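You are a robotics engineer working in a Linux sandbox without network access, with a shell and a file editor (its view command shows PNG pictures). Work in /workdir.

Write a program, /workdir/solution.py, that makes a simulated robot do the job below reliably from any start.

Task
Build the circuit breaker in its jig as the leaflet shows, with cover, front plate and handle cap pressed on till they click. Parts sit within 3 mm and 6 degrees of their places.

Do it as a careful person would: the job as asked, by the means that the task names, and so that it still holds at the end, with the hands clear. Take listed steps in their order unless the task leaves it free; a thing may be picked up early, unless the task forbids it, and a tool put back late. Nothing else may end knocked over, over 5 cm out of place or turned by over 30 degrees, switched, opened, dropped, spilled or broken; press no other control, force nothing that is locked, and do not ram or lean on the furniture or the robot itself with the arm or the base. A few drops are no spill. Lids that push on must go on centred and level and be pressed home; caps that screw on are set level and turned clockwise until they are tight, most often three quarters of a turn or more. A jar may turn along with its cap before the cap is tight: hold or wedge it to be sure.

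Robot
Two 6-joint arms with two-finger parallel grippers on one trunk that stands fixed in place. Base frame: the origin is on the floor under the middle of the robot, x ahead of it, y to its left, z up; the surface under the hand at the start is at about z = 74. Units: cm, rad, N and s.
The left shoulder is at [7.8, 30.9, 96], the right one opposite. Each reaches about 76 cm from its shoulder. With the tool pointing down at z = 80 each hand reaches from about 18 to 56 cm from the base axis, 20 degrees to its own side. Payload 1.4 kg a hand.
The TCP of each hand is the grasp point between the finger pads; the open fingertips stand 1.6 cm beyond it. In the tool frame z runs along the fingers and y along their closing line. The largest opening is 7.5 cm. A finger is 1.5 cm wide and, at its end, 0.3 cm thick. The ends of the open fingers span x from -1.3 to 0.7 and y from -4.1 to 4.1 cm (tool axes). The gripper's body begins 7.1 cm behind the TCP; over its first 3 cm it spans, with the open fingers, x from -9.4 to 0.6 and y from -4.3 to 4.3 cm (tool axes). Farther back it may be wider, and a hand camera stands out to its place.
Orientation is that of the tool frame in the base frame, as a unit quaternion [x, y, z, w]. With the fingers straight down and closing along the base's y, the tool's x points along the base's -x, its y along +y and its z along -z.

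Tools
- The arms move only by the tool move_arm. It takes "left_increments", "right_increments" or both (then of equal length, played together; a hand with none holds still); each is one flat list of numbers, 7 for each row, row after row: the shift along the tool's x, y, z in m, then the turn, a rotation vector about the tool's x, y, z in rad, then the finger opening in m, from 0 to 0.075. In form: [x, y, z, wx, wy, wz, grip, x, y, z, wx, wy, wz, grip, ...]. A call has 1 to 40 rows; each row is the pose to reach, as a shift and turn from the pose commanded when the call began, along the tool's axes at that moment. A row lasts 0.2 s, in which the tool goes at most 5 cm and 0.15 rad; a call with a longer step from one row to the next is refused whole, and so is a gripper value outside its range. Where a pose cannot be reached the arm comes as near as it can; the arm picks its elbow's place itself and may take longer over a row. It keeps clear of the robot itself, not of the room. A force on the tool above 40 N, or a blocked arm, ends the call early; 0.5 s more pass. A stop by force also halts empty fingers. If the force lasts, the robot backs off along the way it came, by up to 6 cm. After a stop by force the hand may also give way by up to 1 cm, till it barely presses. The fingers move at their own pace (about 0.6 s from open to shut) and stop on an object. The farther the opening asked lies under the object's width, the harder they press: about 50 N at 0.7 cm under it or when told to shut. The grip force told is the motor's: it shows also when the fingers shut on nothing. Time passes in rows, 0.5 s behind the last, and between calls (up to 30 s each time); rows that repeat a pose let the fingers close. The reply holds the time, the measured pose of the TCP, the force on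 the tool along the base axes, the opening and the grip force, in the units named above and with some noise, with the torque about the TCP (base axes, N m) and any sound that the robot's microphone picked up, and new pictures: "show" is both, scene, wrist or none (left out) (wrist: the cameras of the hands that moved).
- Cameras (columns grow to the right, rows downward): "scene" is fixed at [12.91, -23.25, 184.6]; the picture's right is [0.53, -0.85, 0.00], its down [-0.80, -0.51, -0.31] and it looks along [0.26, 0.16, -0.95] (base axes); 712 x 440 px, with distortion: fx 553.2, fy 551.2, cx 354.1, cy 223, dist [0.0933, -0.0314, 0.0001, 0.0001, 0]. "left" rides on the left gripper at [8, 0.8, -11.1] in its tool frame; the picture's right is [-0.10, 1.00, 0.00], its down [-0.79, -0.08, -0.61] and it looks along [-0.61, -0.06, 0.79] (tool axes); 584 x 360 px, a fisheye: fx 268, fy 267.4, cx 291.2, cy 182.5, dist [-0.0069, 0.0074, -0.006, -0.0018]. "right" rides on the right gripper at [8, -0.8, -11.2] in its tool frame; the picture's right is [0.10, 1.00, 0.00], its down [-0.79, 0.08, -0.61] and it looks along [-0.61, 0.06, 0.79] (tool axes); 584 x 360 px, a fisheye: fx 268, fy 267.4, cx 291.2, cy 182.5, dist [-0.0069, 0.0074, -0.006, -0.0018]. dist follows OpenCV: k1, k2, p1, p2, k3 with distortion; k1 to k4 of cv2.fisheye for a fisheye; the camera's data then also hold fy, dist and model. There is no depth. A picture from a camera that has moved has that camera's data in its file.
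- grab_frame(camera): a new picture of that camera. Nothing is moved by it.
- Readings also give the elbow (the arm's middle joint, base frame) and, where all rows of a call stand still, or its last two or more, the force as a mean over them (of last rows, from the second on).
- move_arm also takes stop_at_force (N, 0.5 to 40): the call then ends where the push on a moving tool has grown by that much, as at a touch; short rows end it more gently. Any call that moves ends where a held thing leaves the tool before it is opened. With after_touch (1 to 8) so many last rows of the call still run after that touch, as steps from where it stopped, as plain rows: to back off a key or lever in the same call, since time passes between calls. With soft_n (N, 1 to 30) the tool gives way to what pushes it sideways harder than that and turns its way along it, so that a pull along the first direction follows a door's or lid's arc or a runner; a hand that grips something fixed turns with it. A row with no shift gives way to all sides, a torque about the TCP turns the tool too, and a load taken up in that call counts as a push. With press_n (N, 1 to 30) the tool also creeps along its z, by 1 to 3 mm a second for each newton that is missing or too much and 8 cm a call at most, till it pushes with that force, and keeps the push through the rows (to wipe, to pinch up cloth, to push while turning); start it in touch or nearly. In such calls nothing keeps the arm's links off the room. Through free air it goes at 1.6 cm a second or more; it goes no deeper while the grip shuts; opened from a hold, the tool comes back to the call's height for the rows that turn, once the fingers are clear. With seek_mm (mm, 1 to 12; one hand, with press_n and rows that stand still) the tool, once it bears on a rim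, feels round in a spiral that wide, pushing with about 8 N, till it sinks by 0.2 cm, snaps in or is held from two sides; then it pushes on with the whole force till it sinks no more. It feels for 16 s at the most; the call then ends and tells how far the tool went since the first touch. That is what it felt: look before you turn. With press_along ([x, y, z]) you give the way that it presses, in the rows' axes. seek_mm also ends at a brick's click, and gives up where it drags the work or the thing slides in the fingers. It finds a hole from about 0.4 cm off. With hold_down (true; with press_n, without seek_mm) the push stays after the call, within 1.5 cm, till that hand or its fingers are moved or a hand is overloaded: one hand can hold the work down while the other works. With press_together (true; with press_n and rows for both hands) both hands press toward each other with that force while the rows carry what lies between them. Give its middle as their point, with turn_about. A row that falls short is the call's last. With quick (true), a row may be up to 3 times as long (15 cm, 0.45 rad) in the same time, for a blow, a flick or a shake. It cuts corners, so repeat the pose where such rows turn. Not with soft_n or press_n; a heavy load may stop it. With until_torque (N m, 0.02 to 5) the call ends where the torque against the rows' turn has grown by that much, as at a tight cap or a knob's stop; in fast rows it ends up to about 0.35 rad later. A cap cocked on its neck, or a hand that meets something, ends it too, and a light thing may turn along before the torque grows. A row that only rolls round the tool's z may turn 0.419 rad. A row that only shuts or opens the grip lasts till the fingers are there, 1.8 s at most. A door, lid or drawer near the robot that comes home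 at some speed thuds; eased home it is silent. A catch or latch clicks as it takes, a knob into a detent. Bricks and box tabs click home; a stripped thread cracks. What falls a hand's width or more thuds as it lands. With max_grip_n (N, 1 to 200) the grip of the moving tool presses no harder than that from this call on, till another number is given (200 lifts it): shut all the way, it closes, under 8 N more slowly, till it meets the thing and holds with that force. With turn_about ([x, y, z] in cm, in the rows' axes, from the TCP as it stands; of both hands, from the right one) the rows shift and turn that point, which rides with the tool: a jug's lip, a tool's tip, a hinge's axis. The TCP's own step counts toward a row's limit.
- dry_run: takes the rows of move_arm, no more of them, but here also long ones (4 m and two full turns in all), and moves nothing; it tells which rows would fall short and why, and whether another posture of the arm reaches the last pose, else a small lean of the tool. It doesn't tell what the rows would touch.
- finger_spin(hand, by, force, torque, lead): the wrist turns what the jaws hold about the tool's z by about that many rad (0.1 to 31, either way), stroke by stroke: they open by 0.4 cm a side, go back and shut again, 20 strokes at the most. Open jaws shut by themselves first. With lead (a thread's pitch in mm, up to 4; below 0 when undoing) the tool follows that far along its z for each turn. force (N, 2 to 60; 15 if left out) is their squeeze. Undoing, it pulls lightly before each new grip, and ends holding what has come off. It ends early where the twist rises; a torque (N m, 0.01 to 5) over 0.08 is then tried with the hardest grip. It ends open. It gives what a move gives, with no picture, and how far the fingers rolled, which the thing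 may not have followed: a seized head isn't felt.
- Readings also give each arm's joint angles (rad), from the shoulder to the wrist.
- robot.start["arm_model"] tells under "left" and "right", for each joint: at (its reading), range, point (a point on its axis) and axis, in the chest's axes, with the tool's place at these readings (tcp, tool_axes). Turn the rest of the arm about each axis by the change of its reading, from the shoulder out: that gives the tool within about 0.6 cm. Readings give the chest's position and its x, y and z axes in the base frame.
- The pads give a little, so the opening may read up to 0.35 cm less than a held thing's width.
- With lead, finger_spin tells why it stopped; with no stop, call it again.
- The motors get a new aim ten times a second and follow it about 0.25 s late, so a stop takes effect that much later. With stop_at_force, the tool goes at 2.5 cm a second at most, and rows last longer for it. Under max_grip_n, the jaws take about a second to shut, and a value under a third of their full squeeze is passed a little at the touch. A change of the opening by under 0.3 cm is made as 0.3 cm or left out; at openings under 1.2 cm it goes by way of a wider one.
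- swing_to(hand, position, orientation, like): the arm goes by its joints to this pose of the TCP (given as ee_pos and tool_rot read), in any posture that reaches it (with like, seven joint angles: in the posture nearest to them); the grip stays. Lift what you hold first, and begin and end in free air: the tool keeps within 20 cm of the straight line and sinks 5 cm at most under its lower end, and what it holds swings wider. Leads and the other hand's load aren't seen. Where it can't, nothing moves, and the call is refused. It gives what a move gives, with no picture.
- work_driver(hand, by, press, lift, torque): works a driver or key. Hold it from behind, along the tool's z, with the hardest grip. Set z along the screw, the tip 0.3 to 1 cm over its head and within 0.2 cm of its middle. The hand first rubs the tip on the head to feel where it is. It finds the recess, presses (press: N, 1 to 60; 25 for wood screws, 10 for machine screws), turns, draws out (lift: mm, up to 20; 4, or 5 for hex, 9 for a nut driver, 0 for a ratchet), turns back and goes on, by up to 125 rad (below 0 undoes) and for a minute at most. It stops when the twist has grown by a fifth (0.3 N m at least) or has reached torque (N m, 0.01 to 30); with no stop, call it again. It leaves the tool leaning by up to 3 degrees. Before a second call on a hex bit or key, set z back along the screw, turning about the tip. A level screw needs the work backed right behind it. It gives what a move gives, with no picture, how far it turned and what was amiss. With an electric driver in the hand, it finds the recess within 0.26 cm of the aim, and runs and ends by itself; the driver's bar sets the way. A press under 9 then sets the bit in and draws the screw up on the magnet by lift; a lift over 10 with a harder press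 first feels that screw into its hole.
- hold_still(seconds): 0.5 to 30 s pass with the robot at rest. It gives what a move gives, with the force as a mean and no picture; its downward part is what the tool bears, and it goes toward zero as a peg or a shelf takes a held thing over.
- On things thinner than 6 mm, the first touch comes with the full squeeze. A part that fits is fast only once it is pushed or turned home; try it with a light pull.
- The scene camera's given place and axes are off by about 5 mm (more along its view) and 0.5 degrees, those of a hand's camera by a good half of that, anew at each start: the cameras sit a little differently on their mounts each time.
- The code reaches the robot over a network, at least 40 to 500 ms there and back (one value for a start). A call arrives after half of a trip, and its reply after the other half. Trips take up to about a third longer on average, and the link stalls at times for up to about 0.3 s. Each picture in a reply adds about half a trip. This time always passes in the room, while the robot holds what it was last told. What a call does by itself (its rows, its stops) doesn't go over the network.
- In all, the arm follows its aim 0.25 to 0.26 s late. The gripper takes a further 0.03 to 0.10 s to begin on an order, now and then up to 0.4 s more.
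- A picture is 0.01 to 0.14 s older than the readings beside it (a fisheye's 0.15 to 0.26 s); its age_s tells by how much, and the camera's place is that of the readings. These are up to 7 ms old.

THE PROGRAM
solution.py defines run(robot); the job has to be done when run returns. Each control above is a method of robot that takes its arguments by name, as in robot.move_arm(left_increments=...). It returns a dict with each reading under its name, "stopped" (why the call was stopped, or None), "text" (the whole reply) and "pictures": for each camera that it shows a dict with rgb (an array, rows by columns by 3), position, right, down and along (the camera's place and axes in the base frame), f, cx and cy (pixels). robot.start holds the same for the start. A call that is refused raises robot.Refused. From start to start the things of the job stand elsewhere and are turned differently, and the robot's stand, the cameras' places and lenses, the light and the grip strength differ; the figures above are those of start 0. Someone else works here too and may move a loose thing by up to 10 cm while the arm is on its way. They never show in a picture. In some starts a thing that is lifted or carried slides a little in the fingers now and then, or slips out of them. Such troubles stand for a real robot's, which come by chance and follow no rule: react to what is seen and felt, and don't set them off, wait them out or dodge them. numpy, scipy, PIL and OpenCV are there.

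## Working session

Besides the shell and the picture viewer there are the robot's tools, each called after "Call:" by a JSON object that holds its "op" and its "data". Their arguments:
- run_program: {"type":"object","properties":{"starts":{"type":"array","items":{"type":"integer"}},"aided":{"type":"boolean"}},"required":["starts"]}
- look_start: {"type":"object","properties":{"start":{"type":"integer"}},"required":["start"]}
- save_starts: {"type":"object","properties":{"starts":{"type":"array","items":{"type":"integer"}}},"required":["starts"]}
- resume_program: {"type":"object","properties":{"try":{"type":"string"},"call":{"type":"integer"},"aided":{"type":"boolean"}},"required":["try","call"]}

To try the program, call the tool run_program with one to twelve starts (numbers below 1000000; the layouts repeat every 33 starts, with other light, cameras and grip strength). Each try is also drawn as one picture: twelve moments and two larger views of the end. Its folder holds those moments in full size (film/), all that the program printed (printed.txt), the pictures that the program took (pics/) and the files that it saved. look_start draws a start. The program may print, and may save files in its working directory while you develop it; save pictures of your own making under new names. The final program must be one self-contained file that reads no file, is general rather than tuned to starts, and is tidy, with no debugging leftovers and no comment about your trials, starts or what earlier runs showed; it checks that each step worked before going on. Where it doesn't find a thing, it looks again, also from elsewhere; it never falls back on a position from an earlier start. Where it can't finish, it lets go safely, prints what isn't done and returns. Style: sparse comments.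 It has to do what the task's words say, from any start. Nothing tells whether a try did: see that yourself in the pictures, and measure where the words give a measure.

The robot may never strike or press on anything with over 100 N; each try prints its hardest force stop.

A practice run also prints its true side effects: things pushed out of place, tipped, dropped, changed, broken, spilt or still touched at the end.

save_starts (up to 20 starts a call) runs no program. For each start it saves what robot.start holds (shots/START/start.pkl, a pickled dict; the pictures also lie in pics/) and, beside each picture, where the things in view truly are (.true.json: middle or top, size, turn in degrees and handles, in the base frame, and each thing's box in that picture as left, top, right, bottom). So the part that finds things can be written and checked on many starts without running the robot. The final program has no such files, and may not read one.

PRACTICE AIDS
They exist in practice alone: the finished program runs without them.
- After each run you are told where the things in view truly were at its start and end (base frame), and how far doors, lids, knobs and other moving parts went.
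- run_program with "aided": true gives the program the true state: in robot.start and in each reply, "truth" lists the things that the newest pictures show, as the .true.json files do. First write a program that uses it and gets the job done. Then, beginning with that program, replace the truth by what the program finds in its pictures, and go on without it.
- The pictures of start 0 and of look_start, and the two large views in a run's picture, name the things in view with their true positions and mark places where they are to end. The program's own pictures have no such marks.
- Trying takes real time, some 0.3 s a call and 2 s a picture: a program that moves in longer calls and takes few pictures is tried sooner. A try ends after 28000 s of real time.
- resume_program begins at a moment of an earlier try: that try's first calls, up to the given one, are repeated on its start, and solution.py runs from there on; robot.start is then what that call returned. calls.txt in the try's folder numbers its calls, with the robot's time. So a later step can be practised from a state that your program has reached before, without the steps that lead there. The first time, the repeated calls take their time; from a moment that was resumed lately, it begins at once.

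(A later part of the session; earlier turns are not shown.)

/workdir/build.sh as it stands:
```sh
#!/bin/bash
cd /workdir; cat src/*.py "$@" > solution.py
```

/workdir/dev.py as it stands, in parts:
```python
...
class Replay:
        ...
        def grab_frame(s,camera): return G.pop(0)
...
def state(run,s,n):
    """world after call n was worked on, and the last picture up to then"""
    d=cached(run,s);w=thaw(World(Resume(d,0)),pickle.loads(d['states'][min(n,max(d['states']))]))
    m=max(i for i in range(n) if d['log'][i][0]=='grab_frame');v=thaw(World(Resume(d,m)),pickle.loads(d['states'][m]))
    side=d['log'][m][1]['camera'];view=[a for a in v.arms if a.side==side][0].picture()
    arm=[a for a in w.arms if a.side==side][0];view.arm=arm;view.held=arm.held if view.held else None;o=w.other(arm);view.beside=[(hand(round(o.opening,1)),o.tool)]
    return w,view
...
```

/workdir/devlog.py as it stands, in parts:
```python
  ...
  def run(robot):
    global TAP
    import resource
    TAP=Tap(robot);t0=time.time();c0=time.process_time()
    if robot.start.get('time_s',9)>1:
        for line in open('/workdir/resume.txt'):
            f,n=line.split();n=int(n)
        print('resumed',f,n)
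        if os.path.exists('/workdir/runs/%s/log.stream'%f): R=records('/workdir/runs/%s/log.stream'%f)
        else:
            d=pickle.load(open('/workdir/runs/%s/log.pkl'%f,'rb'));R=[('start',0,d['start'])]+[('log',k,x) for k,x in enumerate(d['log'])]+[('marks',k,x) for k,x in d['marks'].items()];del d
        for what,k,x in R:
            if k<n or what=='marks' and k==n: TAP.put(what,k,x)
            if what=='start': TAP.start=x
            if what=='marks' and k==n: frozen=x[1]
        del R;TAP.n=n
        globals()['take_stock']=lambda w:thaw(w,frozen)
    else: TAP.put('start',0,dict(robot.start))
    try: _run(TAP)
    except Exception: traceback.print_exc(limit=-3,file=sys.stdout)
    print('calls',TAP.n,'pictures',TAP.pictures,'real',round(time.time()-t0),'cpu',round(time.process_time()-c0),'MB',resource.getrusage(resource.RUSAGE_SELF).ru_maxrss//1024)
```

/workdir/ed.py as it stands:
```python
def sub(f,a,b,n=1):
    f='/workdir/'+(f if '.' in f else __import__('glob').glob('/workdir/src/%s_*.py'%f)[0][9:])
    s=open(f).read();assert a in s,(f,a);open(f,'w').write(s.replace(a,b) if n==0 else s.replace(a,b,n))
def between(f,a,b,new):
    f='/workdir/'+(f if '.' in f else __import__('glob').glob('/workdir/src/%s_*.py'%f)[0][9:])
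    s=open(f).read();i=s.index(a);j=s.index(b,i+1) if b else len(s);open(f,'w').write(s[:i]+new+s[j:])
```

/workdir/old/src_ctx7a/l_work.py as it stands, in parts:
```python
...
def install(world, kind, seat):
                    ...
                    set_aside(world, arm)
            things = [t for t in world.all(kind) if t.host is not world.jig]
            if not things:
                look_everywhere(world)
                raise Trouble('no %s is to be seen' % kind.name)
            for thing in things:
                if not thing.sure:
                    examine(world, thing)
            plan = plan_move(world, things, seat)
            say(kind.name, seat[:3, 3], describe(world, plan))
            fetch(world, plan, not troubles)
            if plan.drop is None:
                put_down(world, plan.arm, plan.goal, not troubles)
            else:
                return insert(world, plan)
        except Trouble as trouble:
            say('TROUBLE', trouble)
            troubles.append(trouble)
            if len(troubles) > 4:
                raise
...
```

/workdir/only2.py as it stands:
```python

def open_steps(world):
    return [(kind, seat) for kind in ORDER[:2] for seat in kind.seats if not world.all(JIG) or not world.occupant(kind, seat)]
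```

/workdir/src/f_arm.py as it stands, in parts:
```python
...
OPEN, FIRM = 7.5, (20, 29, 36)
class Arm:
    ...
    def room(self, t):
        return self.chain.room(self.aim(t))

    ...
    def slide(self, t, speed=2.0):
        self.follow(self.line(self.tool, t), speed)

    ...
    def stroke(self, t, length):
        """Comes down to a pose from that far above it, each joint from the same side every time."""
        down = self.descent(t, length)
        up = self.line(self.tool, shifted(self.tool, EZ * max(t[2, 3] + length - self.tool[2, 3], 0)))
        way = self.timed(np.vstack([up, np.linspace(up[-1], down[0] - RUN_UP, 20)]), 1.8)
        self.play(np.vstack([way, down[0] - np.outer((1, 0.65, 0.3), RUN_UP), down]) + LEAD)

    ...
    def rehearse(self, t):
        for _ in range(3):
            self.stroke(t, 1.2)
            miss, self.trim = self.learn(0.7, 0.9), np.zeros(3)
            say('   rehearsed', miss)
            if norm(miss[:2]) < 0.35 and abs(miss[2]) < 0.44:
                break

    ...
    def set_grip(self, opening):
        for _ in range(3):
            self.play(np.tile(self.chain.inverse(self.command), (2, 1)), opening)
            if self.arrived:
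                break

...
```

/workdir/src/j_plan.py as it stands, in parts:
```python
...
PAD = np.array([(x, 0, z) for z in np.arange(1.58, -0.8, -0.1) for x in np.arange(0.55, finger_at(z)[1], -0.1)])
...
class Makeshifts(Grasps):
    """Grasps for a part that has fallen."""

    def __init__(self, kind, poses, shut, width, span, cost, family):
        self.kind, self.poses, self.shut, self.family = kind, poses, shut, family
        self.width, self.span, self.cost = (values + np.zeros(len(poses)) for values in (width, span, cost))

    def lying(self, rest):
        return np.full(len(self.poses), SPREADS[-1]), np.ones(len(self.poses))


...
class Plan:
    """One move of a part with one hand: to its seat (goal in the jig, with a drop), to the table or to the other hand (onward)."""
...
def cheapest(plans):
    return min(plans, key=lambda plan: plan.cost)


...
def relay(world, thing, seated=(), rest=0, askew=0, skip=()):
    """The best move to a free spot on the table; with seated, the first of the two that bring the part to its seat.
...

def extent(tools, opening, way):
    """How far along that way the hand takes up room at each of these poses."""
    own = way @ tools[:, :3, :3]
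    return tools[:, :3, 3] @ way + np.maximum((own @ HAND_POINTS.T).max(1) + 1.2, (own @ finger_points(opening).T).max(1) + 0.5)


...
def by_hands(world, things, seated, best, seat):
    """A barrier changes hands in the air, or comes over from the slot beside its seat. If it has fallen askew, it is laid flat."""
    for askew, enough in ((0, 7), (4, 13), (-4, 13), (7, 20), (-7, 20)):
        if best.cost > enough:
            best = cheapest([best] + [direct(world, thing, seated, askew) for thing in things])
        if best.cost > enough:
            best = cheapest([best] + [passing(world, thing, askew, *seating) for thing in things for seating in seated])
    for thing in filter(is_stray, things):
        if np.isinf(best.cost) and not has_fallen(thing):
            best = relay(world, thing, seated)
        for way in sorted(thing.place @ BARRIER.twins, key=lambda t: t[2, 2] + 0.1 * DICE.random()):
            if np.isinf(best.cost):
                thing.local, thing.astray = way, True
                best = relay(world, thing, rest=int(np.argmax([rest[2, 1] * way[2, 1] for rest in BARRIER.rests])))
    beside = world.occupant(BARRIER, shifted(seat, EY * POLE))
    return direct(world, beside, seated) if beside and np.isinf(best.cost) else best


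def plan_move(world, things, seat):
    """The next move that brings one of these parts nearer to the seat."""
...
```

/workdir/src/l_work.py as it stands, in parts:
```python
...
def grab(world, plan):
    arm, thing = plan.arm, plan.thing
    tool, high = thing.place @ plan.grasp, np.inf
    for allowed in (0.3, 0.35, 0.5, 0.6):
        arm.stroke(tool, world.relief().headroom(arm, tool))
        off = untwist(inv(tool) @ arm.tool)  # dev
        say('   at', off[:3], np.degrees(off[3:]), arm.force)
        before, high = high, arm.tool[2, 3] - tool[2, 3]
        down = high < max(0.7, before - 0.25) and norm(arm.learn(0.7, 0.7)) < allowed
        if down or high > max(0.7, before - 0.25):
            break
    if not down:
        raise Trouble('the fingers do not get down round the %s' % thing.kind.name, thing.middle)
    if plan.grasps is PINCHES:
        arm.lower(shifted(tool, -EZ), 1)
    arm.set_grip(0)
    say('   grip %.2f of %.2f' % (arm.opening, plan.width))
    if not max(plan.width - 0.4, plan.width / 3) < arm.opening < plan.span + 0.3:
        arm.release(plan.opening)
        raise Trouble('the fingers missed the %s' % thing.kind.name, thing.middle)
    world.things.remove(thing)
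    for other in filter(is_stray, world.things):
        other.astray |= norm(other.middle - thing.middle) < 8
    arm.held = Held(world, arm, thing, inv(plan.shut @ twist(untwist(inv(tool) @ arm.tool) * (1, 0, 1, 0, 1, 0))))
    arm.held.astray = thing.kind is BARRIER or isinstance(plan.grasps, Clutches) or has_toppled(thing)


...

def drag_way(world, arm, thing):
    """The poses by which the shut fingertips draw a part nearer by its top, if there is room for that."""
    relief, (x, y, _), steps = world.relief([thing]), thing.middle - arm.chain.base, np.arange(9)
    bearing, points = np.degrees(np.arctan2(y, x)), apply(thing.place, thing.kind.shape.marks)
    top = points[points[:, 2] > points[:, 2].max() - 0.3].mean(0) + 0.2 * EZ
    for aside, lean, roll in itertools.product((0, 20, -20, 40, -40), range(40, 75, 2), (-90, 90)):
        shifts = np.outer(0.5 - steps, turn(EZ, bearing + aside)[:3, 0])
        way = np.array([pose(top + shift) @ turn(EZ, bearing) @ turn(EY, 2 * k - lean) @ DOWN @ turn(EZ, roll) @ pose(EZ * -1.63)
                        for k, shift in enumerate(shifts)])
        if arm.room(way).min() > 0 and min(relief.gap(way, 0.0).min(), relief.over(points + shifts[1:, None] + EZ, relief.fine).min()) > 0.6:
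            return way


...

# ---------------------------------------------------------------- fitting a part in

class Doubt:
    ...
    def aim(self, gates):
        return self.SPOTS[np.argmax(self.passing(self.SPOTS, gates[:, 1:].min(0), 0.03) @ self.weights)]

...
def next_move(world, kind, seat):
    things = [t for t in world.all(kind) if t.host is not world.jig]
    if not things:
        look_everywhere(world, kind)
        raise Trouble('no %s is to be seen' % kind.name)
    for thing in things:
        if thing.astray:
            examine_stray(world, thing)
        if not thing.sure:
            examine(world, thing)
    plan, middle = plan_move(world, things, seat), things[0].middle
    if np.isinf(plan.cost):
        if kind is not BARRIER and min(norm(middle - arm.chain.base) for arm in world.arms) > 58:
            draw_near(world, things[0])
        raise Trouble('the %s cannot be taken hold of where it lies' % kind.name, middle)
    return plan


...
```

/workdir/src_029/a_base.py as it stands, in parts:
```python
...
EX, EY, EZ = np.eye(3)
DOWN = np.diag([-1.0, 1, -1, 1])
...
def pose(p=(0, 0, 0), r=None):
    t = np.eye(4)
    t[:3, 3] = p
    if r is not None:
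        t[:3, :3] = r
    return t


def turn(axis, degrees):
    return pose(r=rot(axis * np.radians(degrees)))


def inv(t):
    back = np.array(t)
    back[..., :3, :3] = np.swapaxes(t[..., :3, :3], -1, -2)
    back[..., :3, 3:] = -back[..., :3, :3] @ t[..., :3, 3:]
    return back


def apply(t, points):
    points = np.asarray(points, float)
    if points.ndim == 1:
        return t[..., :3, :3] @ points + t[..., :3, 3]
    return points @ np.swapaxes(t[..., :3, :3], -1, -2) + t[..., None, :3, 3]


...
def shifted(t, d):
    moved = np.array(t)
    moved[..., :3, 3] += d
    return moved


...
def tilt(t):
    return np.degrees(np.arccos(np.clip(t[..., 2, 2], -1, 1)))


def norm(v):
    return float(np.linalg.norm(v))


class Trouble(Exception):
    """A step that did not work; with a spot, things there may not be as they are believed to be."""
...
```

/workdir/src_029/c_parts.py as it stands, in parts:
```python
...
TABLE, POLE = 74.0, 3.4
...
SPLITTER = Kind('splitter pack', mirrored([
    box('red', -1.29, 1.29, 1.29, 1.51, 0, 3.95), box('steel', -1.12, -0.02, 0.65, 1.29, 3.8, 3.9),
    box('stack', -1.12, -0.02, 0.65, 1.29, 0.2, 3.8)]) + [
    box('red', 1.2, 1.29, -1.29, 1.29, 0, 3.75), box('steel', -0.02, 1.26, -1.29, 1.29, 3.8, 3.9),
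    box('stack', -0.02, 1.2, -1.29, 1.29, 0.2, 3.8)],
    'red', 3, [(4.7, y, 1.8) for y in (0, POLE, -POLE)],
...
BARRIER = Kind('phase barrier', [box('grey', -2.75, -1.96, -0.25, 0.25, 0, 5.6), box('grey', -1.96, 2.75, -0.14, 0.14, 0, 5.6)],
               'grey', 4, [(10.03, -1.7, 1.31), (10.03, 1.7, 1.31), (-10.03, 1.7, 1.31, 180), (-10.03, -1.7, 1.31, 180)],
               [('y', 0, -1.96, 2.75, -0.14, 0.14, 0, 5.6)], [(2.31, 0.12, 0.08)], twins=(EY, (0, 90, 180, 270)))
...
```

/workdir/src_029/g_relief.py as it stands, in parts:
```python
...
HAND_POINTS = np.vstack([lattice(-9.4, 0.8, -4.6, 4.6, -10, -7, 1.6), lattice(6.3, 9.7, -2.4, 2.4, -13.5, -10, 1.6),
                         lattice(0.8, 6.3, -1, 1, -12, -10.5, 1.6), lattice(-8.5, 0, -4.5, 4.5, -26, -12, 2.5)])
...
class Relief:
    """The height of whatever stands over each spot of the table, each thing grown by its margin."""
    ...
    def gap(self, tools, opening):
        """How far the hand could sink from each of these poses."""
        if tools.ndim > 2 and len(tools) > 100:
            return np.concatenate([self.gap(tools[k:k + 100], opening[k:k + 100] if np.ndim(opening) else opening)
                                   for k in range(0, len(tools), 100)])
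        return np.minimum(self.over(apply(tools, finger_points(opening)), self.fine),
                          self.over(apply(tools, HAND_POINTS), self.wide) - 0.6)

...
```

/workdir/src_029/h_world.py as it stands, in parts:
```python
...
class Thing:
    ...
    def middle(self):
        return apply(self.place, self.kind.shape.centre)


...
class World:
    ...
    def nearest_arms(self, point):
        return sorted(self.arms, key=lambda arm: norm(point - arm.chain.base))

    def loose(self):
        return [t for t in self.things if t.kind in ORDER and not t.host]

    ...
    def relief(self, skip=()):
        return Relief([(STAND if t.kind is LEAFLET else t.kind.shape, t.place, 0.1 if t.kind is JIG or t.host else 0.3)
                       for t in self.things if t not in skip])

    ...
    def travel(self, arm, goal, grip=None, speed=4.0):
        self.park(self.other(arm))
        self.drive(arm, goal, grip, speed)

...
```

```bash
cd /workdir && cat > x6.py <<'E'

LEAN0, DEEP, ASIDE = 61, 0.45, 0
def truth_of(world, tag):
    r = world.arms[0].robot.grab_frame(camera='left')
    for t in r.get('truth', []):
        if 'splitter' in str(t)[:120] and t['centre'][0] > 62:
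            print(tag, t['centre'], t['yaw'], t['tilt'], t['foot_top_z'], end=' ')
    a = world.arms[0]
    print(tag, 'tip', apply(a.tool, (0,0,1.63)), a.force, a.opening, 'elbow %.2f' % a.q[2], 'cam %.2f' % (apply(a.tool, HAND_POINTS)[:, 2].min() - TABLE))
def draw_near(world, thing):
    arm = world.nearest_arms(thing.middle)[0]
    x, y, _ = thing.middle - arm.chain.base
    bearing = np.degrees(np.arctan2(y, x))
    top = np.r_[thing.middle[:2], apply(thing.place, thing.kind.shape.points)[:, 2].max() - DEEP]
    out = turn(EZ, bearing + ASIDE)[:3, 0]
    for s in np.arange(0.5, -3, -0.05):
        tool = pose(top + s * out) @ turn(EZ, bearing + ASIDE) @ turn(EY, -LEAN0) @ DOWN @ pose(EZ * -1.63)
        if arm.aim(tool)[2] > 0.15:
            break
    print('reach', s, thing.middle)
    over = shifted(tool, EZ * 3)
    world.travel(arm, shifted(over, EZ * 3), 6.5)
    arm.rehearse(over)
    truth_of(world, 'over')
    arm.stroke(tool, 3)
    truth_of(world, 'on')
    arm.set_grip(0)
    truth_of(world, 'shut')
    arm.slide(shifted(tool, EZ * 1.5), 0.6)
    truth_of(world, 'up')
    arm.slide(shifted(tool, EZ * 1.5 - 7 * out), 1)
    truth_of(world, 'back')
    arm.stroke(shifted(tool, - 7 * out), 1.5)
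    truth_of(world, 'down')
    arm.set_grip(6.5)
    arm.slide(shifted(arm.tool, EZ * 6), 1.2)
    truth_of(world, 'end')
    raise SystemExit
E
sed -i 's/    except Exception: traceback.print_exc(limit=-3,file=sys.stdout)/    except SystemExit: pass\n    except Exception: traceback.print_exc(limit=-3,file=sys.stdout)/' devlog.py; ./build.sh devlog.py only2.py x6.py
```

```text
(no output)
```

Call:
{"op": "resume_program", "data": {"try": "031_start13", "call": 164, "aided": true}}

```text
start 13: the program ran to its end; ended at 509 s after 18 calls; force stops 0; side effects: none; picture: runs/033_start13/film.png
truly, at the start (base frame, cm): fixed contact middle [41.9, 28.5, 75.7], turned -78.0 degrees; splitter pack middle [56.9, 18.7, 76.0], turned -30.0 degrees; trip unit middle [68.2, 7.6, 76.2], turned -166.0 degrees; fixed contact middle [38.4, 5.5, 75.7], turned -25.0 degrees; splitter pack middle [42.1, -2.8, 76.0], turned -107.0 degrees; trip unit middle [68.4, -19.0, 76.2], turned 102.0 degrees; fixed contact middle [60.4, 10.0, 75.7], turned -131.0 degrees; splitter pack middle [78.7, 18.0, 76.0], turned -42.0 degrees; trip unit middle [38.5, -22.4, 76.2], turned 4.0 degrees; contact crossbar middle [44.0, 19.4, 75.3], turned 5.0 degrees; toggle mechanism middle [42.0, 37.2, 77.8], turned 28.0 degrees; alarm switch middle [40.0, -11.2, 75.1], turned 126.0 degrees; shunt release middle [47.1, -48.0, 75.1], turned 76.0 degrees; phase barrier middle [51.1, 29.0, 77.3], turned 0.0 degrees; phase barrier middle [53.7, 29.0, 77.3], turned 0.0 degrees; phase barrier middle [56.3, 29.0, 77.3], turned 0.0 degrees
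truly, at the end (base frame, cm): fixed contact middle [60.2, -1.6, 77.0], turned -90.0 degrees; splitter pack middle [59.7, -1.6, 77.8], turned -90.0 degrees; trip unit middle [68.2, 7.6, 76.2], turned -166.0 degrees; fixed contact middle [60.2, -5.1, 77.0], turned -90.0 degrees; splitter pack middle [59.8, -5.1, 77.8], turned -90.0 degrees; trip unit middle [68.4, -19.0, 76.2], turned 102.0 degrees; fixed contact middle [60.2, -8.4, 77.0], turned -90.0 degrees; splitter pack middle [71.2, 19.4, 76.0], turned -25.0 degrees; trip unit middle [38.5, -22.4, 76.2], turned 4.0 degrees; contact crossbar middle [44.0, 19.4, 75.3], turned 5.0 degrees; alarm switch middle [40.0, -11.2, 75.1], turned 126.0 degrees; shunt release middle [47.1, -48.0, 75.1], turned 76.0 degrees; vented cover middle [48.6, -21.0, 76.6], turned -85.0 degrees; front plate middle [57.4, -42.1, 74.6], turned -93.0 degrees; handle cap middle [43.9, 6.7, 74.7], turned 172.0 degrees; breaker case middle [55.0, -5.0, 76.2], turned -90.0 degrees
resumed 031_start13 164
reach -0.44999999999999973 [78.75 16.51 75.97]
over [78.7, 18.0, 76.0] -42.0 0 [74.0, 78.0] over tip [78.36 16.49 80.78] [-5.8  0.9  1.5] 6.45 elbow 0.19 cam 3.86
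on [78.7, 18.0, 76.0] -42.0 0 [74.0, 78.0] on tip [78.45 16.89 77.85] [-2.2  0.3  1.9] 6.45 elbow 0.13 cam 1.00
shut [78.7, 17.7, 76.1] -25.0 2 [74.0, 78.1] shut tip [78.58 16.81 77.56] [ 0.  -0.1  1.2] 2.62 elbow 0.15 cam 0.51
up [78.1, 17.7, 76.6] -25.0 4 [74.4, 78.7] up tip [78.01 16.85 78.19] [-0.5  1.6 -0.8] 2.62 elbow 0.15 cam 1.72
back [71.2, 19.0, 76.9] -25.0 4 [74.7, 79.0] back tip [71.18 17.94 78.28] [ 3.6 -1.1 -1.9] 2.62 elbow 1.05 cam 1.88
down [71.3, 19.3, 76.1] -25.0 3 [74.0, 78.2] down tip [71.21 18.14 77.39] [-0.3 -0.3  1. ] 2.62 elbow 1.07 cam 0.74
end [71.2, 19.4, 76.0] -25.0 0 [74.0, 78.0] end tip [71.42 18.32 83.49] [ 1.1  0.6 -2. ] 6.51 elbow 1.07 cam 6.63
calls 182 pictures 7 real 53 cpu 13 MB 162
```

```bash
cd /workdir && sed -n 175,452p src/k_close.py
```

```text
                    raise Trouble('the %s is not where it was' % kind.name, thing.middle)
                evidence += 8 * scores
                continue
            confirm(world, view, thing)
            if kind is CAP:
                evidence += cap_signs(world, view, thing)
            else:
                evidence += [10 * lettering(view, kind, way) for way in thing.place @ kind.twins]
        say('   examine', kind.name, evidence)
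        if np.diff(np.sort(evidence))[-1] > 1:
            break
    world.move(thing, thing.place @ kind.twins[evidence.argmax()])
    thing.sure = True


def look_again(world, spot, sought):
    """Forgets the loose parts round a spot that are no longer there, and finds them anew."""
    spot, views = np.r_[spot[:2], TABLE], []
    for arm, (far, lean, bearing) in itertools.product(world.nearest_arms(spot), ((30, 0, 0), (26, 10, 60), (26, 10, -60))):
        if len(views) < 3:
            views += world.look(arm, spot, far, 0, lean, bearing)
    spots = [spot]
    for thing in [t for t in world.things if t.kind in ORDER and t.host is not world.jig and (t.kind is sought or not t.host)]:
        seeing = clearest(world, views, thing.middle, thing.kind.shape.radius, [thing])[:3]
        if seeing and norm(thing.middle - spot) < 18:
            score, fits = judge(world, thing, seeing, 1.0)
            say('   still there?', thing.kind.name, thing.middle, '%.2f' % score, np.array([fit.score for fit in fits]))
            if max(fit.score for fit in fits) < 0.4 if thing.host else score < 1.0 or norm((thing.middle - spot)[:2]) < 1:
                world.things.remove(thing)
                spots += [thing.middle] * (norm((thing.middle - spot)[:2]) > 4)
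    detect_missing(world, views, spots, sought)


def look_everywhere(world, sought):
    """Looks over the whole table for what is missing, from other places each time."""
    views = [view for arm in world.arms for spot in SURVEY[arm.side]
             for view in world.look(arm, np.r_[spot + DICE.uniform(-5, 5, 2), TABLE], 28, DICE.uniform(-40, 40))]
    views += [view for arm in world.arms for view in world.look(arm, world.jig.middle, 26, 0, 15, DICE.uniform(-60, 60))]
    detect_missing(world, views, [world.jig.middle + EX * x for x in (-5, 5)], sought)


def texture(view):
    detail = np.log(view.rgb + 15)
    detail -= cv2.GaussianBlur(detail, (0, 0), 2.5)
    return detail / np.sqrt(cv2.GaussianBlur((detail ** 2).sum(2), (0, 0), 4) + 0.002)[..., None]


class Held(Thing):
    """A part in the fingers; its place is given in the tool's frame.

    vague, deep: how much less sure that is than after a plain grip, all round and along the camera's line of sight.
    """

    def __init__(self, world, arm, thing, guess):
        super().__init__(thing.kind, guess)
        self.width, self.troubles, ahead = arm.opening, 0, apply(guess, thing.kind.shape.centre) - arm.eye[:3, 3]
        self.vague, self.deep = 1, 2.5 if thing.kind is BARRIER else 1 + (tilt(arm.tool @ DOWN) / 40) ** 2
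        self.bias, self.sight = ahead * swell(thing.kind, arm.tool[:3, :3] @ ahead), ahead / norm(ahead)
        if thing.kind is not BARRIER:
            view = arm.picture()
            fit = self.fit(world, view, (0.4, 0.05, 0.3, 0.003, 0.006, 0.006), view.tool)
            self.bias = levelled(view, fit, thing, 0.35) @ view.tool[:3, :3]
            change = untwist(inv(guess) @ shifted(inv(view.tool) @ fit.place, self.bias))
            self.local = guess @ twist(change * np.clip(fit.score / 0.3 - 1, 0, 1))
            self.remember(view, fit)
            off = untwist(self.local @ inv(guess))  # dev
            say('   held %.2f' % fit.score, off[:3], np.degrees(off[3:]), 'bias %.2f' % self.bias[2])

    def shown(self, view):
        return self.kind.shape, view.tool @ shifted(self.local, -self.bias)

    def fit(self, world, view, spread, frame, guess=None):
        return Fit(view, [self.shown(view)] + world.scene(view, [self]), spread, (8, 6, 4, 3, 2, 2), frame, guess)

    def remember(self, view, fit):
        window = np.stack(np.meshgrid(np.arange(120, 460), np.arange(60, 330)), -1)
        which = cast([self.shown(view), (hand(round(view.opening, 1)), view.tool)], view.place[:3, 3], view.rays(window))[3]
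        part, fingers = (cv2.dilate(np.float32(which == k).reshape(window.shape[:2]), np.ones((n, n))) for k, n in ((0, 3), (1, 5)))
        self.mask = part * (1 - fingers)
        self.look = texture(view)[60:330, 120:460] * self.mask[..., None]
        self.score, self.sight = fit.score, line_of_sight(view, fit) @ view.tool[:3, :3]

    def still(self, view):
        """Whether the part shows on the very pixels that it did."""
        now = texture(view)[35:355, 114:466]
        scale = (self.look ** 2).sum() * cv2.matchTemplate((now ** 2).sum(2), self.mask, cv2.TM_CCORR)
        match = cv2.matchTemplate(now, self.look, cv2.TM_CCORR) / np.sqrt(np.maximum(scale, 1e-6))
        say('   still %.2f of %.2f' % (match[24:27, 5:8].max(), match.max()))
        return match[24:27, 5:8].max() >= max(match.max(), 0.35)

    def slid(self, world, view):
        """Whether the part has slid in the fingers; if so, its place follows."""
        if self.kind is BARRIER or self.still(view):
            return False
        shape, across = self.kind.shape, np.cross(view.tool[:3, 1], EZ)
        upright = pose(view.tool[:3, 3], np.c_[across / norm(across), view.tool[:3, 1], np.cross(across / norm(across), view.tool[:3, 1])])
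        fit = self.fit(world, view, (0.1, 0.03, 0.4, 0.003, 0.02, 0.006), upright)
        if fit.score < 0.75 * self.score:
            poses = [view.tool @ turn(EY, a) @ self.local for a in (0, -10, 10, -20, 20, -35, 35)]
            others = [self.fit(world, view, (1, 0.03, 1, 0.003, 0.5, 0.006), upright, guess)
                      for _, guess in search(view, shape, poses, 1.5, world.scene(view, [self]))[:3]]
            fit = max([fit] + [other for other in others if other.score > fit.score + 0.15], key=lambda f: f.score)
        seen = shifted(inv(view.tool) @ fit.place, self.bias)
        moved = np.sqrt((np.cross(apply(seen, shape.marks) - apply(self.local, shape.marks), self.sight) ** 2).sum(1).mean())
        off = untwist(seen @ inv(self.local))  # dev
        say('   hand %.2f' % fit.score, off[:3], np.degrees(off[3:]), 'moved %.2f' % moved)
        if fit.score < 0.4 or moved < 0.1:
            return False
        self.local, self.vague = seen, 1.6
        self.remember(view, fit)
        return True


def side_viewpoint(world, arm, tool, goal):
    """From where the other hand sees a place in the jig from the side, well clear of this one."""
    other, point = world.other(arm), apply(world.jig.place @ goal, EZ * 5)
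    (x, y, _), way = point - other.chain.base, -EY * np.sign(other.chain.base[1])
    across, taken = 90 * way[1] - np.degrees(np.arctan2(y, x)), cKDTree(apply(tool, HAND_POINTS))
    for far, lean, share in itertools.product((26, 31, 36, 41), (35, 25), (0.7, 0.4, 1, 0.2)):
        t = world.viewpoint(other, point, far, 0, lean, across * share)
        if t is not None and extent(t[None], other.grip, way) + extent(tool[None], arm.grip, -way) < 0:
            if taken.query(apply(t, np.vstack([HAND_POINTS, finger_points(other.grip)])))[0].min() > 8:
                return t


def side_view(world, arm, goal):
    """The other hand's picture of a place in the jig, if it gets one."""
    other, viewpoint = world.other(arm), side_viewpoint(world, arm, arm.tool, goal)
    if viewpoint is None:
        world.park(other)
        return None
    if norm((other.tool - viewpoint)[:3, 3]) > 2:
        world.drive(other, viewpoint)
    view = other.picture()
    view.beside = [(hand(round(arm.opening, 1)), arm.tool)]
    return view


def find_square(view, place, hidden, reach, angles, cell=0.05):
    """A barrier shows as a plain square, whatever lies behind it. Gives (score, its shift and turn in its own plane)."""
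    shape, eye, slack, found = BARRIER.shape, view.place[:3, 3], int(reach / cell), []
    middle = place @ pose(shape.centre)
    face = 0.14 * np.sign(apply(inv(middle), eye)[1])
    wide, high = np.rint(np.ptp(shape.points, axis=0)[::2] / cell).astype(int) + 1
    x, z = np.meshgrid(*[(np.arange(n + 2 * slack) - (n - 1) / 2 - slack) * cell for n in (wide, high)])
    sides, ends, inner = np.zeros((3, high, wide), np.float32)
    sides[:, [0, -1]], ends[[0, -1]], inner[5:-5, 5:-5] = 1, 1, -0.06
    for angle in np.radians(angles):
        points = apply(middle @ twist(np.r_[0, face, 0, 0, angle, 0]), np.stack([x, 0 * x, z], -1))
        rays = (points - eye)[::4, ::4]
        far = np.linalg.norm(rays, axis=2)
        clear = cast(hidden, eye, (rays / far[..., None]).reshape(-1, 3))[0].reshape(far.shape) > far - 0.1
        clear = cv2.resize(cv2.erode(clear.astype(np.float32), np.ones((5, 5))), x.shape[::-1])
        if not (clear[np.hypot(x, z) < 2] > 0.5).any():
            continue
        seen = np.log(view.sample(view.pixels(points).reshape(*x.shape, 2)) + 15)
        dz, dx = (np.linalg.norm(d, axis=2) / cell for d in np.gradient(seen, axis=(0, 1)))
        unlike = np.linalg.norm(seen - np.median(seen[(np.hypot(x, z) < 2) & (clear > 0.5)], axis=0), axis=2)
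        total = sum(cv2.matchTemplate(np.float32(np.tanh(m) * clear), t, cv2.TM_CCORR)
                    for m, t in ((dx / 0.8, sides), (dz / 0.8, ends), (np.maximum(unlike / 0.2 - 1, 0), inner)))
        row, col = np.unravel_index(total.argmax(), total.shape)
        length = ((sides + ends) * clear[row:row + high, col:col + wide]).sum()
        shift = rot(EY * angle) @ (np.array([col - slack, 0, row - slack]) * cell)
        found.append((total.max(), total.max() / max(length, 100), np.r_[shift, 0, angle, 0]))
    return max(found, key=lambda f: f[0], default=(0, 0, np.zeros(6)))[1:]


def measure_held(world, arm, view, goal, seat, least):
    """Corrects the place of a part in the fingers by how the side view shows it over its seat. Gives whether it has."""
    held, middle = arm.held, pose(arm.held.kind.shape.centre)
    place, hidden = find_seat(world, view, held.kind, goal) @ inv(seat) @ arm.tool @ held.place, world.scene(view)
    if held.kind is BARRIER:
        score, change = find_square(view, place, hidden, 0.8, np.arange(-6, 6.1, 0.5))
        if score < 0.5 or np.abs(change[[0, 2, 4]] / (0.8, 0.8, 0.1)).max() > 0.9:
            change = find_square(view, place, hidden, 2.2, np.arange(-36, 37, 2), 0.1)[1]
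            score, more = find_square(view, place @ middle @ twist(change) @ inv(middle), hidden, 0.3, np.arange(-2, 2.1, 0.5))
            change = untwist(twist(change) @ twist(more))
    else:
        fit = Fit(view, [(held.kind.shape, place)] + hidden, (0.4, 0.1, 0.2, 0.003, 0.02, 0.006), (8, 6, 4, 3, 2, 2))
        score, change = fit.score - 0.1, untwist(inv(place @ middle) @ fit.place @ middle) * (1, 0, 0.5, 0, 1, 0)
    say('   side %.2f' % score, change[:3], np.degrees(change[3:]))
    if score < 0.45 or norm(change * (1, 1, 0.5, 0, 2.8, 0)) < least:
        return False
    held.local, held.deep = held.local @ middle @ twist(change) @ inv(middle), 0.6
    held.bias = held.bias + held.local[:3, :3] @ change[:3]
    return True


def barrier_sits(world, view, thing):
    seat = find_seat(world, view, BARRIER, thing.local)
    score, off = find_square(view, seat, world.scene(view, [thing]), 1.2, np.arange(-12, 12.1))
    say('   side sits %.2f' % score, off[:3], np.degrees(off[3:]))
    return score > 0.3 and norm(off[:3]) < 0.35 and abs(off[4]) < 0.1


def find_seat(world, view, kind, goal):
    """Where the picture puts a place in the jig."""
    jig, reaches, shapes = world.jig, (6, 4, 3, 2, 2, 2), world.case(view)
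    frame = pose((jig.place @ goal)[:3, 3])
    fit = Fit(view, shapes, (0.3, 0.3, 0.2, 0.004, 0.004, 0.008), reaches, frame)
    for step in (0.5, 1, 1.5):
        if fit.score < 0.66 - step / 8 and fit.seen > 80:
            fit = max([fit] + [Fit(view, shapes, (0.6, 0.6, 0.3, 0.006, 0.006, 0.012), reaches, frame, shifted(jig.place, step * d))
                               for d in (EX, -EX, EY, -EY)], key=lambda f: f.score * (f.seen > 80))
    if fit.score > 0.65 and fit.seen > 80:
        world.sightings.append(Sighting(view, jig, fit))
    place = fit.place if fit.score > 0.4 and fit.seen > 40 else jig.place
    off = untwist(inv(goal) @ inv(jig.place) @ fit.place @ goal)  # dev
    say('   jig %.2f %d' % (fit.score, fit.seen), off[:3], np.degrees(off[3:]))
    for host in world.all(kind.host):
        shapes = [(host.kind.shape, place @ host.local)] + world.scene(view, [host])
        fit = Fit(view, shapes, (0.06, 0.06, 0.002, 0.0002, 0.0002, 0.01), reaches[2:])
        off = untwist(inv(place @ host.kind.seats[0]) @ fit.place)  # dev
        say('   host %.2f %d' % (fit.score, fit.seen), off[:3], np.degrees(off[3:]))
        place = (fit.place if fit.score > 0.4 else place @ host.local) @ inv(host.kind.seats[0])
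    return place @ goal


def whereabouts(world, views, thing):
    """Whether these pictures together show a part in its seat, and where in the jig, if at all. No more are taken than needed."""
    shape, middle, place, weight, pull = thing.kind.shape, pose(thing.kind.shape.centre), None, 0, 0
    play = np.diag([0.1, 0.1, 0.06, *[0.035 if thing.kind is BARRIER else 0.012] * 2, 0.03]) ** 2
    least = 0.57 if thing.kind is SPLITTER else 0.45  # back to front, half of its edges still fit
    for view in views:
        seat, hidden = find_seat(world, view, thing.kind, thing.seat), world.scene(view, [thing])
        fit = Fit(view, [(shape, seat)] + hidden, (0.3, 0.3, 0.3, 0.05, 0.05, 0.05), (8, 6, 4, 3, 2, 2))
        if fit.score < least and fit.seen > 20:
            poses = [seat @ middle @ turn(axis, a) @ inv(middle) for axis in (EX, EY, EZ) for a in (-16, -6, 6, 16)]
            fits = [Fit(view, [(shape, seat)] + hidden, (1, 1, 1, 0.2, 0.2, 0.2), (6, 4, 3, 2, 2, 2), guess=guess)
                    for _, guess in search(view, shape, poses, 2.5, known=hidden)[:3]]
            fit = max([fit] + [f for f in fits if f.seen > 20 and norm(apply(f.place - seat, shape.centre)[:2]) < 2], key=lambda f: f.score)
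        say('   sits %.2f %d' % (fit.score, fit.seen))
        if fit.score > least:
            sighting, to_middle = Sighting(view, thing, fit), adjoint(inv(middle))
            sure = np.linalg.inv(to_middle @ np.linalg.inv(sighting.white.T @ sighting.white) @ to_middle.T + play / 2)
            weight, pull = weight + sure, pull + sure @ to_middle @ (untwist(inv(seat) @ view.place @ inv(sighting.back)) + sighting.pull)
            off = np.linalg.solve(weight, pull)
            misfit = off @ np.linalg.solve(np.linalg.inv(weight) + play / 2, off)
            say('   off', off[:3], np.degrees(off[3:]), 'misfit %.1f' % misfit)
            if misfit < 12:
                return True, thing.seat @ twist(np.clip(off, -0.12, 0.12) * (1, 1, 0, 0, 0, 1))
            place = thing.seat @ middle @ twist(off) @ inv(middle)
    return place is not None and norm(off[:3]) < 0.2 and norm(off[3:]) < 0.07, place


def views_round(world, arms, thing):
    for arm, bearing in itertools.product(arms, (0, 70, -70)):
        views = world.look(arm, thing.middle, 20, 0, 20, bearing)
        yield from clearest(world, views, thing.middle + EZ * thing.kind.shape.centre[2], 1, [thing])


def sits(world, arm, thing):
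    """The whereabouts of a part that this hand has let go, as seen from over it or else from farther off."""
    side = thing.kind is BARRIER and side_view(world, arm, thing.local)
    if side and barrier_sits(world, side, thing):
        return True, thing.local
    return whereabouts(world, itertools.chain([] if side else [arm.picture()], views_round(world, [arm], thing)), thing)


def recheck(world, thing):
    """Finds out whether a part is home or lies near its seat; if it is not to be seen there, it is forgotten."""
    home, place = whereabouts(world, views_round(world, world.nearest_arms(thing.middle), thing), thing)
    if place is None:
        world.things.remove(thing)
        raise Trouble('the %s is not in its place' % thing.kind.name, thing.middle)
    thing.home, thing.astray, thing.local = home and not thing.kind.clicks, not home and thing.kind is not BARRIER, place


def check_neighbours(world, arm):
    """Casts doubt on the parts that were fitted before and no longer show where they should."""
    view = arm.latest
    jig = find_seat(world, view, JIG, np.eye(4))
    for thing in [t for t in world.things[:-1] if t.host is world.jig]:
        fit = Fit(view, [(thing.kind.shape, jig @ thing.local)] + world.scene(view, [thing]),
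                  (0.1, 0.1, 0.03, 0.003, 0.003, 0.02), (4, 3, 2, 2))
        if fit.seen > 60 and fit.score < 0.3:
            say('   GONE?', thing.kind.name, thing.local[:3, 3], '%.2f %d' % (fit.score, fit.seen))
            thing.home = None
```

```bash
cd /workdir && cat ed.py && cat > e1.py <<'E'
from ed import *
between('l','def drag_way(world, arm, thing):','# ---------------------------------------------------------------- fitting a part in','')
sub('l',"""    plan, middle = plan_move(world, things, seat), things[0].middle
    if np.isinf(plan.cost):
        if kind is not BARRIER and min(norm(middle - arm.chain.base) for arm in world.arms) > 58:
            draw_near(world, things[0])
        raise Trouble('the %s cannot be taken hold of where it lies' % kind.name, middle)
""","""    plan = plan_move(world, things, seat)
    if np.isinf(plan.cost):
        raise Trouble('the %s cannot be taken hold of where it lies' % kind.name, things[0].middle)
""")
sub('l',"isinstance(plan.grasps, Clutches)","isinstance(plan.grasps, Makeshifts)")
sub('j','''def extent(tools, opening, way):''','''def stretch(world, thing):
    """A move for a part so far off that only the fingertips of the stretched arm get round its top: it is set nearer."""
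    arm, kind, place, opening = world.nearest_arms(thing.middle)[0], thing.kind, thing.place, OPEN - 0.5
    others, own, (x, y, _) = world.relief([thing]), Relief([(kind.shape, place, 0)]), thing.middle - arm.chain.base
    bearing, shifts = np.degrees(np.arctan2(y, x)), np.array(list(itertools.product(np.arange(-4, 0.6, 0.1), [0], np.arange(0, 3, 0.1))))
    tools = np.concatenate([pose(thing.middle) @ turn(EZ, bearing + yaw) @ shifted(np.tile(slant, (len(shifts), 1, 1)), shifts)
                            for yaw in range(-30, 31, 15) for lean in range(45, 66, 2)
                            for slant in [turn(EY, -lean) @ DOWN @ pose(EZ * -1.63)]])
    tools = tools[arm.chain.room(arm.aim(tools) + (0, 0, 0.15, 0, 0, 0)) > 0]
    area = np.array([(own.over(apply(tool, PAD)[:, None], own.fine) < 0).sum() for tool in tools]) * 0.01
    spots = np.array([pose(turn(EZ, bearing + a)[:3, 0] * -far) for far in range(10, 2, -1) for a in (0, 20, -20, 40, -40)])
    spots = spots[others.over(apply(spots @ place, kind.shape.marks), others.wide) > -0.3]
    for i in np.argsort(-area)[:(area > 0.3).sum()] if len(spots) else ():
        if min(others.gap(tools[i], opening), own.gap(tools[i], opening)) > -0.1:
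            free = spots[(others.gap(spots @ tools[i], opening) > -0.1) & (arm.room(spots @ tools[i]) > 0)]
            if len(free):
                grasp = inv(place) @ tools[i:i + 1]
                return Plan(30, thing, arm, Makeshifts(kind, grasp, grasp, 0.6, opening, 0, np.zeros(1)), 0, opening, free[0] @ place)
    return Plan(np.inf, thing)


def extent(tools, opening, way):''')
sub('j',"""    if np.isinf(best.cost):
        best = cheapest([best] + [relay(world, thing, rest=None) for thing in things if not thing.host])
    return best""","""    for last_resort in (functools.partial(relay, rest=None), stretch):
        if np.isinf(best.cost):
            best = cheapest([best] + [last_resort(world, thing) for thing in things if not thing.host])
    return best""")
sub('j','"""Grasps for a part that has fallen."""','"""Grasps for a part that has fallen or lies out of the way."""')
E
python3 e1.py; ./build.sh devlog.py only2.py; ./py <<'E'
import dev;dev.LOUD=False
w,v=state('031',13,164)
t=[t for t in w.loose() if t.kind is SPLITTER][0]
import time;t0=time.time()
p=stretch(w,t);print(time.time()-t0,p.cost)
tool=t.place@p.grasp
print(apply(tool,(0,0,1.63)),t.middle,tilt(tool@DOWN),p.goal[:3,3],p.arm.aim(tool),w.relief().gap(tool,7))
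E
```

```text
def sub(f,a,b,n=1):
    f='/workdir/'+(f if '.' in f else __import__('glob').glob('/workdir/src/%s_*.py'%f)[0][9:])
    s=open(f).read();assert a in s,(f,a);open(f,'w').write(s.replace(a,b) if n==0 else s.replace(a,b,n))
def between(f,a,b,new):
    f='/workdir/'+(f if '.' in f else __import__('glob').glob('/workdir/src/%s_*.py'%f)[0][9:])
    s=open(f).read();i=s.index(a);j=s.index(b,i+1) if b else len(s);open(f,'w').write(s[:i]+new+s[j:])Traceback (most recent call last):
  File "/workdir/q_23592.py", line 3, in <module>
    w,v=state('031',13,164)
        ~~~~~^^^^^^^^^^^^^^
  File "/workdir/dev.py", line 83, in state
    d=cached(run,s);w=thaw(World(Resume(d,0)),pickle.loads(d['states'][min(n,max(d['states']))]))
  File "/workdir/dev.py", line 80, in cached
    def cached(run,s): return runlog(run,s)
                              ~~~~~~^^^^^^^
  File "/workdir/dev.py", line 42, in runlog
    f=glob.glob(f'/workdir/runs/{run:03d}_start{s if s is not None else "*"}')[0]
                                ^^^^^^^^^
ValueError: Unknown format code 'd' for object of type 'str'
```

```bash
cd /workdir && ./py <<'E'
import dev;dev.LOUD=False
for s,n in ((13,164),(46,241),(13,200)):
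    w,v=state(31,s,n)
    t=[t for t in w.loose() if t.kind is SPLITTER][0]
    import time;t0=time.time()
    p=stretch(w,t);print(time.time()-t0,p.cost)
    if np.isinf(p.cost): continue
    tool=t.place@p.grasp
    print(apply(tool,(0,0,1.63)),t.middle,tilt(tool@DOWN),p.goal[:3,3],p.arm.aim(tool),w.relief().gap(tool,7))
E
grep -n "def shifted" -A5 src/a_base.py; grep -n "def pose" -A6 src/a_base.py
```

```text
0.8157205581665039 30
[77.76 16.7  76.97] [78.75 16.51 75.97] 59.00000000000001 [69.9  18.15 74.  ] [-0.17 -0.03  0.15  0.44 -0.02  0.01] -0.03785543328284291
0.8365457057952881 30
[77.7  16.6  76.97] [78.68 16.42 75.97] 59.00000000000001 [69.84 18.07 74.  ] [-0.17 -0.03  0.16  0.44 -0.02  0.  ] -0.03785543328284291
1.534128189086914 30
[76.15 18.51 75.51] [76.44 18.46 75.51] 52.99999999999999 [66.98 14.83 75.51] [-0.15 -0.05  0.18  0.54 -0.02  0.01] 0.16234427179959143
79:def shifted(t, d):
80-    moved = np.array(t)
81-    moved[..., :3, 3] += d
82-    return moved
83-
84-
39:def pose(p=(0, 0, 0), r=None):
40-    t = np.eye(4)
41-    t[:3, 3] = p
42-    if r is not None:
43-        t[:3, :3] = r
44-    return t
45-
```

```bash
cd /workdir && cat > e1.py <<'E'
from ed import *
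sub('j',"""    area = np.array([(own.over(apply(tool, PAD)[:, None], own.fine) < 0).sum() for tool in tools]) * 0.01
""","""    between = (PAD[::4] + np.outer(np.arange(-3, 3.1, 0.4), EY)[:, None]).reshape(-1, 1, 3)
    volume = np.array([(own.over(apply(tool, between), own.fine) < 0).sum() for tool in tools]) * 0.016
""")
sub('j',"np.argsort(-area)[:(area > 0.3).sum()]","np.argsort(-volume)[:(volume > 0.5).sum()]")
E
python3 e1.py; ./build.sh devlog.py only2.py; grep -n "def apply" -A4 src/a_base.py; ./py <<'E'
import dev;dev.LOUD=False
for s,n in ((13,164),(46,241),(13,200)):
    w,v=state(31,s,n)
    t=[t for t in w.loose() if t.kind is SPLITTER][0]
    import time;t0=time.time()
    p=stretch(w,t);print(time.time()-t0,p.cost)
    if np.isinf(p.cost): continue
    tool=t.place@p.grasp
    print(apply(tool,(0,0,1.63)),t.middle,tilt(tool@DOWN),p.goal[:3,3],p.arm.aim(tool),w.relief().gap(tool,7))
E
```

```text
58:def apply(t, points):
59-    points = np.asarray(points, float)
60-    if points.ndim == 1:
61-        return t[..., :3, :3] @ points + t[..., :3, 3]
62-    return points @ np.swapaxes(t[..., :3, :3], -1, -2) + t[..., None, :3, 3]
2.2293546199798584 30
[77.76 16.7  76.97] [78.75 16.51 75.97] 59.00000000000001 [69.9  18.15 74.  ] [-0.17 -0.03  0.15  0.44 -0.02  0.01] -0.03785543328284291
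2.2808449268341064 30
[77.7  16.6  76.97] [78.68 16.42 75.97] 59.00000000000001 [69.84 18.07 74.  ] [-0.17 -0.03  0.16  0.44 -0.02  0.  ] -0.03785543328284291
5.283619165420532 30
[76.15 18.51 75.51] [76.44 18.46 75.51] 52.99999999999999 [66.98 14.83 75.51] [-0.15 -0.05  0.18  0.54 -0.02  0.01] 0.16234427179959143
```

```bash
cd /workdir && cat > e1.py <<'E'
from ed import *
sub('j',"""    between = (PAD[::4] + np.outer(np.arange(-3, 3.1, 0.4), EY)[:, None]).reshape(-1, 1, 3)
    volume = np.array([(own.over(apply(tool, between), own.fine) < 0).sum() for tool in tools]) * 0.016
""","""    slices = (PAD[::4] + np.outer(np.arange(-3, 3.1, 0.25), EY)[:, None])[:, :, None]
    width = np.array([np.tanh((own.over(apply(tool, slices), own.fine) < 0).sum(1) / 5).sum() / 4 for tool in tools])
""")
sub('j',"np.argsort(-volume)[:(volume > 0.5).sum()]","np.argsort(-width)[:(width > 0.8).sum()]")
E
python3 e1.py; ./build.sh devlog.py only2.py; ./py <<'E'
import dev;dev.LOUD=False
for s,n in ((13,164),(46,241),(13,200)):
    w,v=state(31,s,n)
    t=[t for t in w.loose() if t.kind is SPLITTER][0]
    import time;t0=time.time()
    p=stretch(w,t);print(time.time()-t0,p.cost)
    if np.isinf(p.cost): continue
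    tool=t.place@p.grasp
    print(apply(tool,(0,0,1.63)),t.middle,tilt(tool@DOWN),p.goal[:3,3],p.arm.aim(tool),w.relief().gap(tool,7))
E
```

```text
3.399393081665039 30
[78.2  16.77 77.88] [78.75 16.51 75.97] 63.0 [71.78 12.57 74.  ] [-0.11 -0.03  0.17  0.38  0.27  0.16] -0.08785377265623706
3.3868777751922607 30
[78.05 16.72 77.88] [78.68 16.42 75.97] 63.0 [71.72 12.49 74.  ] [-0.11 -0.05  0.21  0.35  0.27  0.16] -0.08785377265623706
8.135781049728394 30
[76.64 18.48 76.31] [76.44 18.46 75.51] 57.00000000000001 [66.12 14.32 75.51] [-0.21 -0.07  0.22  0.47 -0.29 -0.17] -0.09095253184584917
```

```bash
cd /workdir && sed -i 's/own.fine) < 0).sum(1) \/ 5)/own.fine) < -0.4).sum(1) \/ 5)/' src/j_plan.py; ./build.sh devlog.py only2.py; ./py <<'E'
import dev;dev.LOUD=False
for s,n in ((13,164),(46,241),(13,200)):
    w,v=state(31,s,n)
    t=[t for t in w.loose() if t.kind is SPLITTER][0]
    import time;t0=time.time()
    p=stretch(w,t);print(time.time()-t0,p.cost)
    if np.isinf(p.cost): continue
    tool=t.place@p.grasp
    print(apply(tool,(0,0,1.63)),t.middle,tilt(tool@DOWN),p.goal[:3,3],p.arm.aim(tool),w.relief().gap(tool,7))
E
```

```text
3.1140406131744385 30
[77.76 16.7  76.97] [78.75 16.51 75.97] 59.00000000000001 [69.9  18.15 74.  ] [-0.17 -0.03  0.15  0.44 -0.02  0.01] -0.03785543328284291
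3.1671414375305176 30
[77.7  16.6  76.97] [78.68 16.42 75.97] 59.00000000000001 [69.84 18.07 74.  ] [-0.17 -0.03  0.16  0.44 -0.02  0.  ] -0.03785543328284291
7.456528902053833 30
[76.64 18.48 76.31] [76.44 18.46 75.51] 57.00000000000001 [66.12 14.32 75.51] [-0.21 -0.07  0.22  0.47 -0.29 -0.17] -0.09095253184584917
```

Call:
{"op": "resume_program", "data": {"try": "031_start13", "call": 164}}

```text
start 13: the program ran to its end; ended at 670 s after 61 calls; force stops 0; side effects: none; picture: runs/034_start13/film.png
truly, at the start (base frame, cm): fixed contact middle [41.9, 28.5, 75.7], turned -78.0 degrees; splitter pack middle [56.9, 18.7, 76.0], turned -30.0 degrees; trip unit middle [68.2, 7.6, 76.2], turned -166.0 degrees; fixed contact middle [38.4, 5.5, 75.7], turned -25.0 degrees; splitter pack middle [42.1, -2.8, 76.0], turned -107.0 degrees; trip unit middle [68.4, -19.0, 76.2], turned 102.0 degrees; fixed contact middle [60.4, 10.0, 75.7], turned -131.0 degrees; splitter pack middle [78.7, 18.0, 76.0], turned -42.0 degrees; trip unit middle [38.5, -22.4, 76.2], turned 4.0 degrees; contact crossbar middle [44.0, 19.4, 75.3], turned 5.0 degrees; toggle mechanism middle [42.0, 37.2, 77.8], turned 28.0 degrees; alarm switch middle [40.0, -11.2, 75.1], turned 126.0 degrees; shunt release middle [47.1, -48.0, 75.1], turned 76.0 degrees; phase barrier middle [51.1, 29.0, 77.3], turned 0.0 degrees; phase barrier middle [53.7, 29.0, 77.3], turned 0.0 degrees; phase barrier middle [56.3, 29.0, 77.3], turned 0.0 degrees
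truly, at the end (base frame, cm): fixed contact middle [60.2, -1.6, 77.0], turned -90.0 degrees; splitter pack middle [59.7, -1.6, 77.8], turned -90.0 degrees; trip unit middle [68.2, 7.6, 76.2], turned -166.0 degrees; fixed contact middle [60.2, -5.1, 77.0], turned -90.0 degrees; splitter pack middle [59.8, -5.1, 77.8], turned -90.0 degrees; trip unit middle [68.4, -19.0, 76.2], turned 102.0 degrees; fixed contact middle [60.2, -8.4, 77.0], turned -90.0 degrees; splitter pack middle [83.0, 16.7, 75.3], turned -151.0 degrees; trip unit middle [38.5, -22.4, 76.2], turned 4.0 degrees; contact crossbar middle [44.0, 19.4, 75.3], turned 5.0 degrees; toggle mechanism middle [42.0, 37.2, 77.8], turned 28.0 degrees; alarm switch middle [40.0, -11.2, 75.1], turned 126.0 degrees; shunt release middle [47.1, -48.0, 75.1], turned 76.0 degrees; phase barrier middle [51.1, 29.0, 77.3], turned 0.0 degrees; phase barrier middle [53.7, 29.0, 77.3], turned 0.0 degrees; phase barrier middle [56.3, 29.0, 77.3], turned 0.0 degrees
resumed 031_start13 164
170 TROUBLE something stands next to the splitter pack
177 TROUBLE something stands next to the splitter pack
188 TROUBLE the fingers missed the splitter pack
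192 TROUBLE the splitter pack cannot be taken hold of where it lies
196 TROUBLE the splitter pack cannot be taken hold of where it lies
200 TROUBLE the splitter pack cannot be taken hold of where it lies
204 TROUBLE the splitter pack cannot be taken hold of where it lies
208 TROUBLE the splitter pack cannot be taken hold of where it lies
212 TROUBLE the splitter pack cannot be taken hold of where it lies
216 TROUBLE the splitter pack cannot be taken hold of where it lies
220 TROUBLE the splitter pack cannot be taken hold of where it lies
224 TROUBLE the splitter pack cannot be taken hold of where it lies
Stopped: the splitter pack cannot be taken hold of where it lies. Not fitted: splitter pack.
calls 225 pictures 25 real 258 cpu 113 MB 252
```

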